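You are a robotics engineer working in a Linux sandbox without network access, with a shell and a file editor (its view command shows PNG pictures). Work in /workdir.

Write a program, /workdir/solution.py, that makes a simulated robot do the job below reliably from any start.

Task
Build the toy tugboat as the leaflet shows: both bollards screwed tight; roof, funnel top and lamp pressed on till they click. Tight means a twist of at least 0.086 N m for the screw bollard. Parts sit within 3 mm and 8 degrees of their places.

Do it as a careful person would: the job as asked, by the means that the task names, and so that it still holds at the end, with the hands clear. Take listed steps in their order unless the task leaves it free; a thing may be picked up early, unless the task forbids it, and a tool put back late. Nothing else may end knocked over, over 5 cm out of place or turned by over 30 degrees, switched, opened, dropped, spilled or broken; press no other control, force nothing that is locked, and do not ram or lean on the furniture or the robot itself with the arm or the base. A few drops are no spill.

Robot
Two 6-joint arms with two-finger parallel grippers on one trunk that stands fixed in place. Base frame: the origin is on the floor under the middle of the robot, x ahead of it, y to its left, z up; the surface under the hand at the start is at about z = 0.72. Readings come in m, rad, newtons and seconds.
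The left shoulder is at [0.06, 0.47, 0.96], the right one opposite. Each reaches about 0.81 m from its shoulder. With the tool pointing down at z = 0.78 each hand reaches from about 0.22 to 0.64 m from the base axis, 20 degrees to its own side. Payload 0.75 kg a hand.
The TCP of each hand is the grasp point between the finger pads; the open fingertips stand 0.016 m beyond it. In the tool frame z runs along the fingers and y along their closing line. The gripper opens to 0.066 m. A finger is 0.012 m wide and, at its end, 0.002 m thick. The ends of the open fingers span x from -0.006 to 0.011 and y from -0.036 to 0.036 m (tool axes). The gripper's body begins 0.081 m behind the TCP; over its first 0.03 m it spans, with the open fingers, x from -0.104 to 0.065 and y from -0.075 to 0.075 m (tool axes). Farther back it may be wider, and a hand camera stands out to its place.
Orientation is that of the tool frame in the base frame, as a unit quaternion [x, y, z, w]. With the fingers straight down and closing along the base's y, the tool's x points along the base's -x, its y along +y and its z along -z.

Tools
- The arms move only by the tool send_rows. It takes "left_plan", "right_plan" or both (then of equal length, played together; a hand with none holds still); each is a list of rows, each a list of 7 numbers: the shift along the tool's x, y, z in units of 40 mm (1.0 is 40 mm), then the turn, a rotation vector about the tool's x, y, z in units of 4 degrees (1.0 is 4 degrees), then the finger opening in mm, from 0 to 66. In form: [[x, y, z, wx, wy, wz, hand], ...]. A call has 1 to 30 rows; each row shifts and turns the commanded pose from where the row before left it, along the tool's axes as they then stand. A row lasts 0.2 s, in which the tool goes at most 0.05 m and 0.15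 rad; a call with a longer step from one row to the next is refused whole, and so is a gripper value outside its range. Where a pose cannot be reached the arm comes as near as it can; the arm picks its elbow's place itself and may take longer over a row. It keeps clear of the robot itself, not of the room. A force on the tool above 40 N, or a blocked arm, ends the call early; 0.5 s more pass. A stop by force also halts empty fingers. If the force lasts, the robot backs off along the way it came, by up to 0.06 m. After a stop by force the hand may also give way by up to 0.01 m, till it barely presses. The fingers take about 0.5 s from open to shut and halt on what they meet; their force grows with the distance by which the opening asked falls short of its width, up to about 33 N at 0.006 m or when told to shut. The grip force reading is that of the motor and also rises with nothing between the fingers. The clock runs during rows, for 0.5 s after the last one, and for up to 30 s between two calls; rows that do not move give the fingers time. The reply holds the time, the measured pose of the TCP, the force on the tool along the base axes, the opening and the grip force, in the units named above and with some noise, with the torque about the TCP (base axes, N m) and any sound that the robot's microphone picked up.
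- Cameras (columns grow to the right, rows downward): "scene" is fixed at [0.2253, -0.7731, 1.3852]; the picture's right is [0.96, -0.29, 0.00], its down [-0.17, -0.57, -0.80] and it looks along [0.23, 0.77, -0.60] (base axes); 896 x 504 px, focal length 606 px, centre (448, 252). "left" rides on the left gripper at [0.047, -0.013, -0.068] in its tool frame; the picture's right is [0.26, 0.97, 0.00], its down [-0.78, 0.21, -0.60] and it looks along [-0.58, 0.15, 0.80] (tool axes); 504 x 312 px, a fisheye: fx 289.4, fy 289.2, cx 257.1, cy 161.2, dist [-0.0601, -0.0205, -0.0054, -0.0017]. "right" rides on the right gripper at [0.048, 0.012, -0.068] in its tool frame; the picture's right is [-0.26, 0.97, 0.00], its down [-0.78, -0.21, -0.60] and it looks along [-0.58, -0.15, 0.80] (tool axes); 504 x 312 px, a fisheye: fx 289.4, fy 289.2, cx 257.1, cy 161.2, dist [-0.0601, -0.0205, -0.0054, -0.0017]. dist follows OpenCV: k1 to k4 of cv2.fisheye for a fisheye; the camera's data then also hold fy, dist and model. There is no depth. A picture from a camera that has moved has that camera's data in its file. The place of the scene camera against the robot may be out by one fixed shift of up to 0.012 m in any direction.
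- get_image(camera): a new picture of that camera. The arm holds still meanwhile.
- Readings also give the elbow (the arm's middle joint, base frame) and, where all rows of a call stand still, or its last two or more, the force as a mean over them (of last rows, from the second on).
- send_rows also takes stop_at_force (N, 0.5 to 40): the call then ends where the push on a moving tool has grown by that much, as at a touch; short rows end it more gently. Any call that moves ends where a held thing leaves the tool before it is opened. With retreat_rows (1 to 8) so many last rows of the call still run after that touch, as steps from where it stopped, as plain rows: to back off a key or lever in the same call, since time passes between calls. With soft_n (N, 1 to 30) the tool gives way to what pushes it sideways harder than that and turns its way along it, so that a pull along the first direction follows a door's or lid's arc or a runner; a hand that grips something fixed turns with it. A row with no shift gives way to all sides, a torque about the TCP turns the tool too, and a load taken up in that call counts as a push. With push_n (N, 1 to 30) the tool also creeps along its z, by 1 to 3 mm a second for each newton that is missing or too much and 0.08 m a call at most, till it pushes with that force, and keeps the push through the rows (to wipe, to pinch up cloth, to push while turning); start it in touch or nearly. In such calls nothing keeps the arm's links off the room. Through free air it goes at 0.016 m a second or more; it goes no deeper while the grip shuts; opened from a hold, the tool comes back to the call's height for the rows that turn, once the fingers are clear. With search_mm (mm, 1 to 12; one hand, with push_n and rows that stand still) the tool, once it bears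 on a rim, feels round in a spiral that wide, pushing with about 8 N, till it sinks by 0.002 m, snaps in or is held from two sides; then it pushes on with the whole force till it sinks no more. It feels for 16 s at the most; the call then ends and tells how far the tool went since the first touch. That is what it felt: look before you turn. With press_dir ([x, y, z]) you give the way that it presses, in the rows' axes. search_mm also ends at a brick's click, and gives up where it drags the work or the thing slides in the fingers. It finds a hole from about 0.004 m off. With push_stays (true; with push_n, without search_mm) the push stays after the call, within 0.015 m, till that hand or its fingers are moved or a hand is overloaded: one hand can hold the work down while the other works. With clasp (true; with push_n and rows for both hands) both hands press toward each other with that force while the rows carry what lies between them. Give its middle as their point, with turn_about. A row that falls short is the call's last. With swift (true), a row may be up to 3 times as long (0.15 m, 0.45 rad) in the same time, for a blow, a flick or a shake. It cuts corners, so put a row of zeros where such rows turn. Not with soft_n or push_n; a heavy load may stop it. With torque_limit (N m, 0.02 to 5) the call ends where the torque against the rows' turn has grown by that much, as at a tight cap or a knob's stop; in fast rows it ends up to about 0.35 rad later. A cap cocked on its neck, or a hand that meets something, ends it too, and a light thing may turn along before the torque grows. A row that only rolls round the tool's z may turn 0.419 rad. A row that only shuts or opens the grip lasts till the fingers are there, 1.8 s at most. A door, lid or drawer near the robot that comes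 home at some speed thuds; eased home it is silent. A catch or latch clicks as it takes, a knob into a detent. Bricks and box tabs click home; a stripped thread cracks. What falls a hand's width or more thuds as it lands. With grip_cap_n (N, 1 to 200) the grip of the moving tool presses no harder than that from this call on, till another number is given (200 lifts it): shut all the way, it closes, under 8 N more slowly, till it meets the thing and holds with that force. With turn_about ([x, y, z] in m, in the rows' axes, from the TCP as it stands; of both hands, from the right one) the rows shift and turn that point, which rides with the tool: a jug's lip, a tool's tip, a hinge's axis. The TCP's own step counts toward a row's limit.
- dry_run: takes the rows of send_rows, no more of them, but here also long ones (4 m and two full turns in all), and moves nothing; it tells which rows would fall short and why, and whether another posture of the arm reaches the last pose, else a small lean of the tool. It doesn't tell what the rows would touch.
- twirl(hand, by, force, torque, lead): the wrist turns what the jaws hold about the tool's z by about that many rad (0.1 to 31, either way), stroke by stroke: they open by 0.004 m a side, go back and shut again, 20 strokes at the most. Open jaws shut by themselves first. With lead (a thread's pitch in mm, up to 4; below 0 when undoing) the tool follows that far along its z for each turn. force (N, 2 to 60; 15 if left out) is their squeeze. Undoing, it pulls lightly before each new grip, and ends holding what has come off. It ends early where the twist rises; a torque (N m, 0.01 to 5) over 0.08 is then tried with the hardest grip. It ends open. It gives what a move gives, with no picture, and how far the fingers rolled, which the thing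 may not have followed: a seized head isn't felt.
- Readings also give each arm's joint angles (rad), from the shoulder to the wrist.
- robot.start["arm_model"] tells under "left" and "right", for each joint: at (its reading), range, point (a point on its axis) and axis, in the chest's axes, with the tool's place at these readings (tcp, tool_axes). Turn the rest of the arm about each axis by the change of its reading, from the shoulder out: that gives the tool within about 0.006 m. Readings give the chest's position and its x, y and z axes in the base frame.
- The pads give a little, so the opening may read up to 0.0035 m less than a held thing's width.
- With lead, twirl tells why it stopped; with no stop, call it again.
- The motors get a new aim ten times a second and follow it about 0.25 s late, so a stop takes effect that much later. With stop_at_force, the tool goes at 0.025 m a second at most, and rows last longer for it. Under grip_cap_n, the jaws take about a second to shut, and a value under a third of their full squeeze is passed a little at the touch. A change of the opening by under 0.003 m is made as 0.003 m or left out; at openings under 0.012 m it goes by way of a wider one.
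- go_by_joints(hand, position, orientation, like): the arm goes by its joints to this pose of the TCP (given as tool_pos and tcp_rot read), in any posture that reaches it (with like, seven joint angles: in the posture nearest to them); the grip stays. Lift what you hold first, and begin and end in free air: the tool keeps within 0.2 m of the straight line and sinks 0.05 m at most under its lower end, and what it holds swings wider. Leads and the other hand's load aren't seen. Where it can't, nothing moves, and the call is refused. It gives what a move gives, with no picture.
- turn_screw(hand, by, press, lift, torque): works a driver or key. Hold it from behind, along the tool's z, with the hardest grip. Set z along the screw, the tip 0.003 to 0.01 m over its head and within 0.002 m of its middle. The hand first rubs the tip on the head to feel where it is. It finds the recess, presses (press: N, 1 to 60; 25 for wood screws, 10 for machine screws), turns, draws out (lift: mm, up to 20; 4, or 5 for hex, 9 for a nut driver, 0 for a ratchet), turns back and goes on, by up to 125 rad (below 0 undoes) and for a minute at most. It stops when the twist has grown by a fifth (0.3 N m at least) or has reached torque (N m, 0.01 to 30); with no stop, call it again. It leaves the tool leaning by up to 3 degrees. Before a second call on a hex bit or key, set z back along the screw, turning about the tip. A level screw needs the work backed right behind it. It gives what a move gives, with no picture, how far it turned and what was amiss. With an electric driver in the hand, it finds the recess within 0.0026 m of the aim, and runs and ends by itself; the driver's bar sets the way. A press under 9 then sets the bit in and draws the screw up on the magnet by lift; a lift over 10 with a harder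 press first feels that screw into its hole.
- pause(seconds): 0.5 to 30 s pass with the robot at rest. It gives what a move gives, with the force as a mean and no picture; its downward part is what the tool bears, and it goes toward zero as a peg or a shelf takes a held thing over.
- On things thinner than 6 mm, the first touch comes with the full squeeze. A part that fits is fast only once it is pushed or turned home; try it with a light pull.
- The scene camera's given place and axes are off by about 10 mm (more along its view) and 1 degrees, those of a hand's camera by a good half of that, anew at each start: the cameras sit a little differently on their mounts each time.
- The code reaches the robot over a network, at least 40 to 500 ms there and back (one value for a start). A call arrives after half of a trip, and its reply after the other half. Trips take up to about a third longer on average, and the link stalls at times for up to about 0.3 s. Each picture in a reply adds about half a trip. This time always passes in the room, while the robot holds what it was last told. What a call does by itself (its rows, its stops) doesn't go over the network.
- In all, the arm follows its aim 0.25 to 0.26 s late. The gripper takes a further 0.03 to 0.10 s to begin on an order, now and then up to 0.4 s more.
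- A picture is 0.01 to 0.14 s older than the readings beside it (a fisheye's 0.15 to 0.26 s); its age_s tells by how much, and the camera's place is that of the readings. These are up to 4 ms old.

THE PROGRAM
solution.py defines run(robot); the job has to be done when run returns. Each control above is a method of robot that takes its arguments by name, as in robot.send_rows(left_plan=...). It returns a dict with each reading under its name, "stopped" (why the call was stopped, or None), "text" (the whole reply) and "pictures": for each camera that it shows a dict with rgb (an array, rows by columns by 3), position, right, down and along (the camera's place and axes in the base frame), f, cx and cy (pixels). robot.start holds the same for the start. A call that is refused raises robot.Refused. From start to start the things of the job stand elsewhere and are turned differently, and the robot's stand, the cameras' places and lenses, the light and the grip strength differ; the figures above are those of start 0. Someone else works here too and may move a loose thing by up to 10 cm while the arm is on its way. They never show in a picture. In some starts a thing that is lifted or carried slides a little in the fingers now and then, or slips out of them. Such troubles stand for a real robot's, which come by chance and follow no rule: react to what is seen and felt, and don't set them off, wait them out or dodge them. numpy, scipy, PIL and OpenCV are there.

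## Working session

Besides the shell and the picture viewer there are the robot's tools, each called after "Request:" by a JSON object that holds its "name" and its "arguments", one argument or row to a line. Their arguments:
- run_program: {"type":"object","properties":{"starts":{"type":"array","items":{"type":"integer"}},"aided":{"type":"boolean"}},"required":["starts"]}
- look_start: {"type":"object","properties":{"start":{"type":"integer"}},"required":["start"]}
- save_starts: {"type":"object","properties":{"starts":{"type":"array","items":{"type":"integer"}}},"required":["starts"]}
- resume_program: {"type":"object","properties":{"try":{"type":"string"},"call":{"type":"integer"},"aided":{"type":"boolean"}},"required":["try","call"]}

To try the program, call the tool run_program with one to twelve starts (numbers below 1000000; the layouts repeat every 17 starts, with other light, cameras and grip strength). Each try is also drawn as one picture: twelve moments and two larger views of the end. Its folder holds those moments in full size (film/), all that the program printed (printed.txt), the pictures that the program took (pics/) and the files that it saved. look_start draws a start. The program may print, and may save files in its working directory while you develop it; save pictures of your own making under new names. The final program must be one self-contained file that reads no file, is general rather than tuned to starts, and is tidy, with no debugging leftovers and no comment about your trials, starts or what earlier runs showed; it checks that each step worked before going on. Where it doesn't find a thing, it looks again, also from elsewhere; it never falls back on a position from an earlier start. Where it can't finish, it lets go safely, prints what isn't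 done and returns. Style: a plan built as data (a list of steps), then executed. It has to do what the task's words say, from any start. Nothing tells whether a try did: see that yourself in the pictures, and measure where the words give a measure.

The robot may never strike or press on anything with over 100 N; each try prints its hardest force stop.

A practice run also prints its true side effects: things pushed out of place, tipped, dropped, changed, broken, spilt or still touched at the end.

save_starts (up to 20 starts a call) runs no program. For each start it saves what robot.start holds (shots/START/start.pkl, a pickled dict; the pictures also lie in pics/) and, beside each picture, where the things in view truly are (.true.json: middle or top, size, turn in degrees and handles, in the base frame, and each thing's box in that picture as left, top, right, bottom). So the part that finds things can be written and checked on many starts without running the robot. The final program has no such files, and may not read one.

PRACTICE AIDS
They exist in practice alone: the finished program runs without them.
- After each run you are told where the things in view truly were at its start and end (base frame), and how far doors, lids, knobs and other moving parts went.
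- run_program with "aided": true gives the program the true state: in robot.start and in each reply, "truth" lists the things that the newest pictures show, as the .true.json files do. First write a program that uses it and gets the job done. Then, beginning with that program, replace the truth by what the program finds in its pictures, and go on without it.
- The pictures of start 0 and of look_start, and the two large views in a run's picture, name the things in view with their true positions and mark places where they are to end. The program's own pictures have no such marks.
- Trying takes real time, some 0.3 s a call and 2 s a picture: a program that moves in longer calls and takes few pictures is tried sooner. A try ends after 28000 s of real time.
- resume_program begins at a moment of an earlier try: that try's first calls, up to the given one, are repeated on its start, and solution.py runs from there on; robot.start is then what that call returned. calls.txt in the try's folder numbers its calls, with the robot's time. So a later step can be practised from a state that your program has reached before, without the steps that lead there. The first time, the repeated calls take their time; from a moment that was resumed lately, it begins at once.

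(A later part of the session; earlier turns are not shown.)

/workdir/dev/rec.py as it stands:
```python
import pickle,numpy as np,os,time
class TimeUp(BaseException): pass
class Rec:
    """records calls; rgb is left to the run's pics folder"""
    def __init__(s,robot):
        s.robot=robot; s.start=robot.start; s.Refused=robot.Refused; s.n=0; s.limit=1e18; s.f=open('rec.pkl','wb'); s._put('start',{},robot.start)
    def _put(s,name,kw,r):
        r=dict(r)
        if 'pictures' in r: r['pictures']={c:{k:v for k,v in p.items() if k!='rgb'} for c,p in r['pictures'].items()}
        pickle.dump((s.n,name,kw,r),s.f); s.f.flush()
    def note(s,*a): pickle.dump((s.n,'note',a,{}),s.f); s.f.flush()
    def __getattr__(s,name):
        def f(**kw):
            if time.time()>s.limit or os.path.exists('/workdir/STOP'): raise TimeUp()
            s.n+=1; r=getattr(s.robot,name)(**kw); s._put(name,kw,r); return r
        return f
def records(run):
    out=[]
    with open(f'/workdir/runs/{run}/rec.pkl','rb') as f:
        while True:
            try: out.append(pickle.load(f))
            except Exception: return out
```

```bash
cd /workdir/dev; cat aims.py; python3 aims.py 027_start6 154 245 | cut -c1-220
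```

```text
"""joint aims and joints per call"""
from harness import *
from rec import records
import glob
class L: pass
def trace(run):
    run=os.path.basename(sorted(glob.glob(f'/workdir/runs/{run}*'))[0]); R=records(run); link=L(); link.reply=R[0][3]
    arms={s:Arm(link,s) for s in('right','left')}; T={s:linkage(a.joints)[2] for s,a in arms.items()}; out=[]
    for n,name,kw,r in R[1:]:
        if name=='go_by_joints': s=kw['hand']; T[s]=inverse(arms[s].shoulder)@frame(kw['position'],Rotation.from_quat(kw['orientation']).as_matrix())
        elif name=='send_rows':
            s='left' if 'left_plan' in kw else 'right'
            for row in kw[s+'_plan']: T[s]=T[s]@nudge(np.r_[np.array(row[:3])*0.04,np.radians(row[3:6])*4])
        else: continue
        a=arms[s]; a.read(r)
        if r['stopped']: T[s]=linkage(a.joints)[2]
        out.append(dict(n=n,side=s,aim=joints_for(T[s]),q=a.joints.copy(),F=a.force,rows=len(kw.get(s+'_plan',[])),pos=linkage(a.joints)[2][:3,3],r=r,kw=kw))
    return out
if __name__=='__main__':
    O=trace(sys.argv[1]); lo,hi=int(sys.argv[2]),int(sys.argv[3]); last={}
    f=lambda v:' '.join(f'{x:6.1f}' for x in v)
    for o in O:
        p=last.get(o['side'],o); last[o['side']]=o
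        if lo<=o['n']<=hi: print(o['n'],o['side'][0],f"{o['rows']:2d}",'daim',f((o['aim']-p['aim'])[:5]*1e3),'| dq',f((o['q']-p['q'])[:5]*1e3),'| lag',f((o['q']-o['aim'])[:5]*1e3),'| dp',f((o['pos']-p['pos'])*1e3))
    print(o['q'])
155 l  6 daim    1.2   45.3   12.0   -0.1  -41.7 | dq    0.9   18.3   11.0    3.5  -51.0 | lag   -3.0   10.7    4.1    4.2   -3.8 | dp    4.5   -1.3  -12.9
156 l  5 daim   -0.0    0.0    0.0    1.7    5.5 | dq    0.3    8.2   -0.6   -1.4   17.4 | lag   -2.7   18.9    3.4    1.1    8.1 | dp   -3.8    2.2   -4.2
157 l  5 daim    0.0   -0.0    0.0    0.2   -9.2 | dq   -0.3    0.3   -0.2    0.9  -19.3 | lag   -3.1   19.1    3.2    1.8   -2.0 | dp    3.3   -2.0   -0.1
158 l  5 daim    0.0   18.7   -0.0    0.3   -8.7 | dq    1.0   18.8   -3.4   -2.3    0.5 | lag   -2.1   19.2   -0.2   -0.7    7.3 | dp   -1.4    1.0   -9.1
159 l  5 daim    0.0    4.1    0.0    0.0   -4.8 | dq    0.0    2.2    2.6    4.3   -9.6 | lag   -2.0   17.3    2.3    3.5    2.5 | dp    1.1    0.3   -1.9
160 l  5 daim    0.0    2.9    0.0   -3.1   -1.1 | dq    0.0    3.5    0.3   -6.6    0.3 | lag   -2.0   17.9    2.7    0.0    3.8 | dp   -1.2   -0.7   -1.9
161 l  1 daim    0.0    0.0    0.0    0.0    0.0 | dq    0.0    0.1    0.1    1.7   -4.0 | lag   -2.0   17.9    2.8    1.7   -0.2 | dp    0.8   -0.1   -0.1
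162 l 30 daim  -89.3  -32.1   28.0  190.6  -29.7 | dq  -82.7   -6.3   15.4  186.7  -18.9 | lag    4.5   43.7   -9.7   -2.1   10.7 | dp   -4.5   -9.3    0.9
163 l  1 daim   -0.0   -7.8   15.3    0.8  -16.0 | dq   -1.2   -4.9   10.0    4.6  -10.2 | lag    3.3   46.6  -15.1    1.7   16.5 | dp   -0.2    0.2   -0.0
164 l  2 daim    2.4   20.0  -19.6    0.5   12.0 | dq    0.5   -0.4   -0.8   -1.9    1.8 | lag    1.4   26.2    3.7   -0.7    6.3 | dp   -0.1   -0.0    0.4
165 l  1 daim    0.0    0.0    0.0    0.0    0.0 | dq   -0.2   -0.2   -7.2    3.8    4.0 | lag    1.2   26.0   -3.5    3.1   10.4 | dp    1.6   -0.4    2.2
166 l 30 daim   85.0   11.9  -44.6 -186.8   53.3 | dq   79.1   36.0  -61.9 -185.5   55.2 | lag   -4.7   50.1  -20.7    4.4   12.3 | dp    5.8    6.6   -4.2
167 l  3 daim    2.2  -15.6   30.6   -5.9  -31.2 | dq    3.4  -19.1   40.7   -4.5  -39.6 | lag   -3.5   46.6  -10.6    5.8    3.9 | dp   -1.0    1.9   -1.0
168 l  5 daim    0.0   -0.0    0.0    2.8    7.1 | dq    3.5   -0.5   -0.5   -3.2   13.3 | lag   -0.0   46.1  -11.1   -0.3   10.1 | dp   -1.4    2.3    0.4
169 l  1 daim    0.0    0.0    0.0    0.0    0.0 | dq   -0.2   -0.0   -0.7    2.0   -1.0 | lag   -0.2   46.1  -11.8    1.7    9.1 | dp    0.5    0.0    0.2
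170 l 30 daim  -89.5  -10.9   22.7  188.6  -26.6 | dq  -84.0   -8.5   18.0  182.7  -21.6 | lag    5.3   48.5  -16.5   -4.1   14.0 | dp   -5.2  -10.5    1.3
171 l  1 daim   -0.0   -7.8   15.3    0.8  -16.0 | dq   -0.9   -7.5   14.9    2.9  -15.0 | lag    4.4   48.7  -16.9   -1.9   15.1 | dp   -0.5    0.2   -0.0
172 l  2 daim    3.7   20.5  -19.4   -3.7   10.6 | dq    0.2   -1.1    2.2   -0.3   -2.6 | lag    0.9   27.1    4.7    1.4    1.9 | dp   -0.0   -0.0    0.0
173 l  1 daim    0.0    0.0    0.0    0.0    0.0 | dq    0.3    0.1   -0.7   -1.7    0.3 | lag    1.2   27.2    4.0   -0.3    2.2 | dp   -0.0   -0.2    0.1
174 l 30 daim   84.1   11.4  -44.8 -183.7   54.7 | dq   81.0   35.2  -69.0 -177.3   67.1 | lag   -1.9   51.0  -20.1    6.0   14.5 | dp    7.3    8.6   -1.6
175 l  3 daim    2.2  -15.6   30.6   -5.9  -31.2 | dq    2.9  -20.2   38.2   -8.2  -33.8 | lag   -1.2   46.4  -12.6    3.7   12.0 | dp   -1.7    1.2    0.3
176 l  1 daim    0.0    0.0    0.0    0.0    0.0 | dq    0.9   -2.1    3.9   -3.8   -5.5 | lag   -0.3   44.3   -8.7   -0.1    6.5 | dp    0.1   -0.3    0.1
177 l 30 daim  -89.9   -9.5   22.5  192.6  -22.7 | dq  -82.7   -2.1    9.2  191.6  -12.2 | lag    6.9   51.6  -22.1   -1.0   16.9 | dp   -4.0   -8.6    0.4
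178 l  1 daim   -0.0   -7.8   15.3    0.8  -16.0 | dq   -0.2   -5.0    9.7    1.0  -10.4 | lag    6.8   54.4  -27.6   -0.7   22.5 | dp   -0.2    0.1    0.0
179 l  2 daim    5.7   25.2  -28.2   -2.3   16.3 | dq    0.5   -0.7    1.2   -1.1   -1.2 | lag    1.6   28.6    1.8    0.6    4.9 | dp   -0.0    0.1   -0.0
180 l  1 daim    0.0    0.0    0.0    0.0    0.0 | dq    0.2    0.1   -2.2   -2.3    0.3 | lag    1.8   28.7   -0.5   -1.7    5.2 | dp    0.3   -0.6    0.5
181 l 30 daim   81.4    6.7  -36.0 -184.9   48.9 | dq   78.3   33.3  -64.2 -178.7   62.5 | lag   -1.3   55.3  -28.6    4.5   18.8 | dp    6.1    7.4   -1.9
182 l  3 daim    2.2  -15.6   30.6   -5.9  -31.2 | dq    2.6  -23.6   46.2   -6.8  -38.0 | lag   -0.9   47.3  -13.1    3.6   12.0 | dp   -2.6    1.9   -0.1
183 l  1 daim    0.0    0.0    0.0    0.0    0.0 | dq    2.0   -0.6   -0.1   -5.2   -3.0 | lag    1.1   46.7  -13.2   -1.7    9.0 | dp    0.7   -0.3    0.4
184 l 30 daim  -89.2   -9.1   21.2  192.4  -21.4 | dq  -82.7   -1.1    5.8  190.7   -8.5 | lag    7.7   54.7  -28.6   -3.4   22.0 | dp   -4.0   -8.8    0.7
185 l  1 daim   -0.0   -7.8   15.3    0.8  -16.0 | dq   -0.7   -5.6   11.0    2.4  -11.5 | lag    7.0   56.8  -32.8   -1.8   26.5 | dp   -0.3    0.1   -0.0
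186 l  2 daim    5.7   26.8  -32.2   -3.4   19.4 | dq    1.9    2.9   -7.4   -3.5    5.8 | lag    3.3   32.9   -8.0   -2.0   12.9 | dp    0.8   -0.0    0.4
187 l  1 daim    0.0    0.0    0.0    0.0    0.0 | dq    2.8    0.4   -7.3   -1.1    0.8 | lag    6.1   33.3  -15.4   -3.1   13.7 | dp    2.4   -0.1    1.8
188 l 30 daim   80.9    5.0  -32.0 -183.8   45.9 | dq   76.8   27.5  -46.7 -176.4   52.1 | lag    2.1   55.9  -30.1    4.3   19.9 | dp    3.8    8.5   -3.6
189 l  3 daim    2.2  -15.5   30.6   -5.9  -31.2 | dq    3.1  -16.8   29.4   -8.2  -26.9 | lag    3.0   54.6  -31.3    2.0   24.2 | dp   -0.9    0.8    0.9
190 l  5 daim   -0.0   -0.0    0.0   -4.9   12.2 | dq    1.3   -2.2    7.8   -5.3    6.8 | lag    4.2   52.4  -23.5    1.5   18.8 | dp   -3.1    1.5   -0.9
191 l  5 daim    0.0   -0.0    0.0   -5.6   -3.4 | dq   -0.0   -0.2   -3.7   -8.1   -2.6 | lag    4.2   52.2  -27.2   -0.9   19.7 | dp    0.7   -2.2    1.2
192 l  1 daim    0.0    0.0    0.0    0.0    0.0 | dq    0.1   -0.0   -1.4   -1.3    1.7 | lag    4.3   52.2  -28.5   -2.2   21.4 | dp   -0.0   -0.2    0.4
193 l 30 daim  -88.7  -11.3   22.7  202.9  -32.1 | dq  -84.8   -3.0   10.7  202.2  -19.2 | lag    8.2   60.5  -40.5   -2.9   34.3 | dp   -2.7   -8.3    0.3
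194 l  1 daim   -0.0   -7.8   15.3    0.8  -16.0 | dq   -0.9   -8.7   16.8    2.7  -17.3 | lag    7.3   59.5  -39.0   -0.9   33.0 | dp   -0.5    0.1    0.1
195 l  2 daim    5.1   27.6  -36.3   -2.1   23.9 | dq    2.0    4.4  -13.9   -4.9   11.9 | lag    4.2   36.3  -16.6   -3.8   21.0 | dp    1.2   -0.5    1.4
196 l  1 daim    0.0    0.0    0.0    0.0    0.0 | dq   -0.1    1.1  -17.5    3.1    9.6 | lag    4.1   37.3  -34.1   -0.6   30.6 | dp    3.1   -1.5    4.4
197 l 30 daim   79.6    4.2  -27.9 -184.5   41.4 | dq   79.5   28.0  -34.2 -180.8   34.3 | lag    4.0   61.2  -40.4    3.0   23.5 | dp    3.7    9.3   -7.5
198 l  3 daim    2.2  -15.5   30.6   -5.9  -31.2 | dq    2.7  -12.0   24.1   -4.2  -24.7 | lag    4.5   64.7  -46.8    4.7   30.0 | dp   -0.2    1.0   -0.2
199 l  5 daim    0.0    0.0   -0.0   -6.1   21.9 | dq    2.6   -2.0    3.2   -8.0   25.0 | lag    7.1   62.7  -43.7    2.8   33.2 | dp   -4.9    2.8    0.3
200 l  5 daim   -0.0    0.0   -0.0   -7.6   -3.5 | dq    0.5   -1.4    0.8  -13.4  -10.7 | lag    7.6   61.3  -42.9   -2.9   26.0 | dp    0.7   -3.0    0.6
201 l  1 daim    0.0    0.0    0.0    0.0    0.0 | dq   -1.0   -1.5    1.4    1.9   -1.6 | lag    6.6   59.8  -41.5   -1.0   24.4 | dp   -0.0   -0.2    0.4
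202 l 30 daim  -86.8   -7.5   19.8  205.5  -41.7 | dq  -83.7   -5.5   14.0  203.7  -22.6 | lag    9.7   61.9  -47.3   -2.8   43.5 | dp   -2.2   -7.6    0.7
203 l  1 daim   -0.0   -7.8   15.3    0.8  -16.0 | dq   -0.9  -13.8   27.1    3.0  -28.1 | lag    8.8   55.8  -35.5   -0.6   31.5 | dp   -0.8    0.2   -0.0
204 l  2 daim    5.6   23.9  -32.3   -2.1   20.4 | dq    1.3    4.7  -13.9   -5.1   13.4 | lag    4.4   36.6  -17.2   -3.6   24.5 | dp    0.7   -0.6    1.2
205 l  1 daim    0.0    0.0    0.0    0.0    0.0 | dq    3.4    0.3   -3.4    0.4   -6.6 | lag    7.8   36.9  -20.6   -3.1   17.9 | dp    2.9    0.2    0.8
206 l 30 daim   77.3    7.8  -31.8 -185.2   45.0 | dq   76.5   41.8  -68.1 -181.3   60.6 | lag    7.0   70.9  -56.9    0.8   33.6 | dp    5.6    6.3   -5.4
207 l  3 daim    2.2  -15.5   30.6   -5.9  -31.2 | dq   -0.2  -21.7   43.0   -2.1  -41.8 | lag    4.6   64.7  -44.4    4.6   23.0 | dp   -1.6    0.5   -0.2
208 l  5 daim   -0.0    0.0   -0.0   -2.5   26.8 | dq    2.2   -2.5    2.9   -5.6   24.8 | lag    6.8   62.2  -41.6    1.4   21.0 | dp   -4.6    2.9    0.6
209 l  1 daim    0.0    0.0    0.0    0.0    0.0 | dq    0.3   -1.1   -0.7   -1.8   -0.7 | lag    7.2   61.1  -42.3   -0.4   20.3 | dp    0.4   -0.4    0.8
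210 l 30 daim  -85.1  -10.7   18.6  194.9  -48.6 | dq  -84.3   -4.0   12.2  187.6  -24.6 | lag    8.0   67.8  -48.8   -7.7   44.3 | dp   -3.4  -10.8    0.4
211 l  1 daim   -0.0   -7.8   15.3    0.8  -16.0 | dq   -0.6   -7.4   14.2    2.3  -14.3 | lag    7.4   68.2  -49.9   -6.2   46.0 | dp   -0.4    0.2    0.1
212 l  2 daim    3.7   34.6  -46.6   -7.9   33.7 | dq    2.3    5.9  -19.3   -4.6   20.9 | lag    6.0   39.4  -22.6   -2.9   33.2 | dp    1.1   -0.0    2.1
213 l  1 daim    0.0    0.0    0.0    0.0    0.0 | dq    2.5    2.4  -13.6   -3.6    0.4 | lag    8.4   41.9  -36.2   -6.5   33.6 | dp    3.4   -1.6    2.4
214 l 30 daim   78.2   -2.9  -17.5 -179.8   31.6 | dq   78.6   28.1  -43.8 -168.4   32.3 | lag    8.8   72.8  -62.4    4.9   34.3 | dp    7.6    9.0   -4.6
215 l  3 daim    2.2  -15.5   30.6   -5.9  -31.2 | dq    7.1  -11.5   23.6   -9.1  -20.6 | lag   13.8   76.8  -69.4    1.7   45.0 | dp    0.0    2.6   -0.3
216 l  5 daim    0.0    0.0    0.0  -15.2   35.7 | dq    0.2   -6.4   10.6  -17.8   24.0 | lag   14.0   70.5  -58.8   -0.8   33.3 | dp   -7.7    0.8    0.7
217 l  5 daim   -0.0    0.0    0.0   -5.2    4.1 | dq   -0.4   -1.3    3.9   -2.7   10.0 | lag   13.5   69.2  -54.9    1.7   39.3 | dp   -3.0    0.9   -0.3
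218 l  1 daim    0.0    0.0    0.0    0.0    0.0 | dq   -1.1   -0.9   -2.3   -3.2   -5.5 | lag   12.5   68.3  -57.2   -1.5   33.7 | dp    1.1   -2.0    1.1
219 l 30 daim  -84.0   -7.5   18.6  213.3  -59.3 | dq  -87.0  -11.9   22.2  205.4  -41.7 | lag    9.5   63.9  -53.6   -9.5   51.3 | dp   -1.2   -9.8    1.6
220 l  1 daim   -0.0   -7.7   15.3    0.8  -16.0 | dq   -0.5   -6.2   12.6    1.5  -12.9 | lag    9.0   65.4  -56.3   -8.8   54.5 | dp   -0.4    0.1   -0.1
221 l  2 daim    3.4   31.8  -53.1  -10.0   42.1 | dq    2.7   13.7  -31.2   -3.2   29.6 | lag    8.3   47.3  -34.4   -2.0   42.0 | dp    2.0   -0.0    1.2
222 l  1 daim    0.0    0.0    0.0    0.0    0.0 | dq    0.1    0.1   -4.2   -0.3   -7.6 | lag    8.4   47.5  -38.6   -2.3   34.4 | dp    2.2   -1.7    1.1
223 l 30 daim   74.5   -0.1  -11.0 -176.9   23.2 | dq   83.2   33.9  -52.5 -168.6   36.0 | lag   17.1   81.5  -80.1    6.0   47.2 | dp    9.7   10.6   -5.4
224 l  3 daim    2.2  -15.5   30.6   -5.9  -31.2 | dq    5.4  -21.6   42.1   -7.3  -37.6 | lag   20.4   75.4  -68.5    4.6   40.8 | dp   -0.9    2.5   -0.0
225 l  5 daim    0.0   -0.0    0.0  -22.5   38.9 | dq   -2.9   -1.4    0.6  -28.4   40.7 | lag   17.4   74.0  -68.0   -1.4   42.7 | dp  -10.5   -1.9    0.9
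226 l  1 daim    0.0    0.0    0.0    0.0    0.0 | dq   -2.0   -0.5   -0.2    3.5   -0.7 | lag   15.4   73.5  -68.2    2.1   41.9 | dp    0.0   -0.5    0.3
227 l 30 daim  -80.0   -7.5   18.6  214.6  -58.3 | dq  -86.6   -7.6   19.0  200.2  -34.9 | lag    8.8   73.5  -67.8  -12.2   65.3 | dp   -2.4   -9.8    0.1
228 l  1 daim   -0.0   -7.7   15.3    0.8  -16.0 | dq   -0.1  -11.1   21.9    0.9  -22.5 | lag    8.7   70.1  -61.1  -12.1   58.8 | dp   -0.6    0.3   -0.1
229 l  2 daim    1.5   36.5  -57.9  -13.5   46.5 | dq    3.2   20.2  -45.2   -5.8   44.8 | lag   10.5   53.8  -48.5   -4.4   57.2 | dp    2.2   -0.2    1.6
230 l  1 daim    0.0    0.0    0.0    0.0    0.0 | dq   -0.2    1.2   -3.8   -0.1  -11.3 | lag   10.3   55.0  -52.3   -4.4   45.8 | dp    2.5   -2.1    0.4
231 l 30 daim   73.2   -4.8   -6.2 -174.0   18.8 | dq   82.1   18.2  -27.3 -164.7   13.3 | lag   19.2   78.0  -73.3    5.0   40.3 | dp    9.1   11.0   -3.8
232 l  3 daim    2.2  -15.5   30.6   -5.9  -31.2 | dq    6.4  -16.4   32.0   -6.5  -29.8 | lag   23.4   77.1  -71.9    4.3   41.7 | dp    0.1    2.7    0.0
233 l  5 daim    0.0    0.0   -0.0  -21.5   40.8 | dq   -2.4   -0.9   -2.3  -25.2   40.4 | lag   21.0   76.2  -74.2    0.6   41.2 | dp   -9.3   -1.6    1.4
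234 l  5 daim    0.0    0.0   -0.0   -1.3    8.2 | dq   -0.8   -0.8   -1.3   -3.6   14.3 | lag   20.2   75.4  -75.5   -1.7   47.4 | dp   -2.6    0.2    0.9
235 l  1 daim    0.0    0.0    0.0    0.0    0.0 | dq   -1.4   -0.5    0.0    3.4   -5.9 | lag   18.8   74.9  -75.4    1.7   41.5 | dp    1.0   -0.7    0.2
236 l 30 daim  -76.8   -7.5   18.6  215.5  -68.4 | dq  -84.2  -17.5   29.4  203.2  -46.4 | lag   11.4   64.8  -64.6  -10.6   63.5 | dp   -0.9   -8.6    2.6
237 l  1 daim   -0.0   -7.7   15.3    0.8  -16.0 | dq   -0.6   -7.3   13.6    2.6  -14.4 | lag   10.8   65.3  -66.3   -8.9   65.2 | dp   -0.2    0.1    0.2
238 l  2 daim    3.5   31.6  -63.0  -10.5   52.8 | dq    4.3   20.2  -46.7   -5.9   44.5 | lag   11.6   53.9  -50.0   -4.3   56.8 | dp    2.9    0.0    2.0
239 l  1 daim    0.0    0.0    0.0    0.0    0.0 | dq    1.7    0.5  -13.1   -1.1  -15.8 | lag   13.3   54.4  -63.0   -5.4   41.0 | dp    6.0   -3.6    3.4
240 l 30 daim   71.1    0.0   -1.0 -177.5   12.5 | dq   81.9   34.4  -29.2 -168.4   19.2 | lag   24.0   88.7  -91.2    3.6   47.7 | dp    6.2   12.3  -12.2
241 l  3 daim    2.2  -15.5   30.6   -5.9  -31.2 | dq    3.9  -20.1   39.5    0.5  -33.9 | lag   25.7   84.2  -82.2   10.0   45.0 | dp   -0.7    3.1   -0.1
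242 l  5 daim    0.0    0.0    0.0  -28.2   45.9 | dq   -5.7   -1.2    1.0  -35.0   53.6 | lag   20.0   83.0  -81.2    3.2   52.7 | dp  -14.3   -2.9    0.8
243 l  1 daim    0.0    0.0    0.0    0.0    0.0 | dq   -1.6   -0.6    1.2   -2.8   -6.6 | lag   18.4   82.4  -80.0    0.4   46.1 | dp    0.2   -1.7   -0.0
244 l 20 daim  -56.5   60.4 -116.2  172.0   68.9 | dq  -63.5   69.1 -135.3  160.3  101.1 | lag   11.5   91.1  -99.1  -11.3   78.3 | dp    6.3   -8.5    0.8
245 l  2 daim    4.2   56.5  -95.9  -14.2   66.0 | dq    6.3   38.1  -86.8   -6.4   69.8 | lag   13.6   72.7  -90.0   -3.6   82.2 | dp    5.2   -0.6    3.7
[ 0.75  0.97  0.8   0.06  1.14 -0.07]
```

```bash
cd /workdir/dev; python3 - <<'EOF'
from rec import records
import numpy as np
np.set_printoptions(precision=4,suppress=True,linewidth=200)
R=records('027_start6')
for n,name,kw,r in R:
    if n in (161,162,163,166) and name!='note':
        print(n,name,{k:v for k,v in kw.items() if 'plan' not in k}); print(np.array(kw['left_plan'])[:4]); print(r['text'][:1500] if n in (162,163) else '')
EOF
sed -n 160,168p ../runs/027_start6/calls.txt | cut -c1-300
```

```text
161 send_rows {'grip_cap_n': 20}
[[0. 0. 0. 0. 0. 0. 0.]]

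162 send_rows {}
[[ 0.0697 -0.0616  0.0159  0.0218 -0.0765  1.6243  0.    ]
 [ 0.0008 -0.0117  0.0007 -0.1229 -0.0132  1.4236  0.    ]
 [ 0.0009 -0.0118  0.0004 -0.1226 -0.013   1.424   0.    ]
 [ 0.001  -0.012   0.0001 -0.1223 -0.0129  1.4244  0.    ]]
clock: 286.1
left_tool_pos: [0.5087, 0.1743, 0.809]
left_tcp_rot: [0.856, 0.513, 0.066, -0.02]
left_force: [2.1, -1.2, -0.2]
left_ft_torque: [-0.11, -0.12, 0.04]
left_opening: 0.0243
left_grip_force: 18.3
left_joint angles: [0.634, 0.808, 0.0, 1.166, -0.15, 1.159, -1.368]
left_elbow: [0.2682, 0.317, 1.1241]
right_tool_pos: [0.3279, -0.4696, 0.9981]
right_tcp_rot: [0.002, 1.0, 0.003, -0.001]
right_force: [0.2, -0.1, 0.6]
right_ft_torque: [-0.01, -0.01, -0.02]
right_opening: 0.066
right_grip_force: 0.0
right_joint angles: [-0.003, -0.274, 0.0, 2.07, 0.007, 1.349, -0.002]
right_elbow: [0.0361, -0.4701, 1.2649]
left joints allow a turn about the tool's z of: [1.571, -4.363]
chest position: [0.0001, 0.0, 0.9601]
chest axes: [[1.0, 0.0, 0.0001], [0.0, 1.0, 0.0], [-0.0001, 0.0, 1.0]]
163 send_rows {}
[[-0.0003 -0.0122  0.0004 -0.1223 -0.0148  1.4319  0.    ]]
clock: 287.0
left_tool_pos: [0.5085, 0.1745, 0.809]
left_tcp_rot: [0.88, 0.47, 0.068, -0.022]
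left_force: [2.3, -1.6, -1.8]
left_ft_torque: [-0.13, -0.12, 0.1]
left_opening: 0.0243
left_grip_force: 17.8
left_joint angles: [0.635, 0.803, 0.0, 1.176, -0.154, 1.148, -1.464]
left_elbow: [0.2671, 0.3181, 1.126]
right_tool_pos: [0.3279, -0.4696, 0.9981]
right_tcp_rot: [0.002, 1.0, 0.003, -0.001]
right_force: [-0.1, -0.1, -0.6]
right_ft_torque: [0.0, 0.02, 0.01]
right_opening: 0.066
right_grip_force: 0.0
right_joint angles: [-0.003, -0.274, 0.0, 2.07, 0.007, 1.349, -0.002]
right_elbow: [0.0361, -0.4701, 1.2649]
left joints allow a turn about the tool's z of: [1.571, -4.538]
chest position: [0.0001, 0.0, 0.9601]
chest axes: [[1.0, 0.0, 0.0], [0.0, 1.0, 0.0], [0.0, 0.0, 1.0]]
166 send_rows {}
[[-0.038  -0.1026  0.1313  0.1128 -0.0639  0.0104 35.1   ]
 [ 0.0592  0.0633  0.      0.0529  0.0111 -1.5023 35.1   ]
 [ 0.0012  0.0113  0.0019  0.1238  0.0167 -1.4317 35.1   ]
 [ 0.0013  0.0113  0.002   0.1236  0.017  -1.432  35.1   ]]

160 278.2 s send_rows
161 279.5 s send_rows
162 286.1 s send_rows
163 287.0 s send_rows
164 288.0 s send_rows
165 289.1 s send_rows
166 295.7 s send_rows
167 297.0 s send_rows
168 298.6 s send_rows
```

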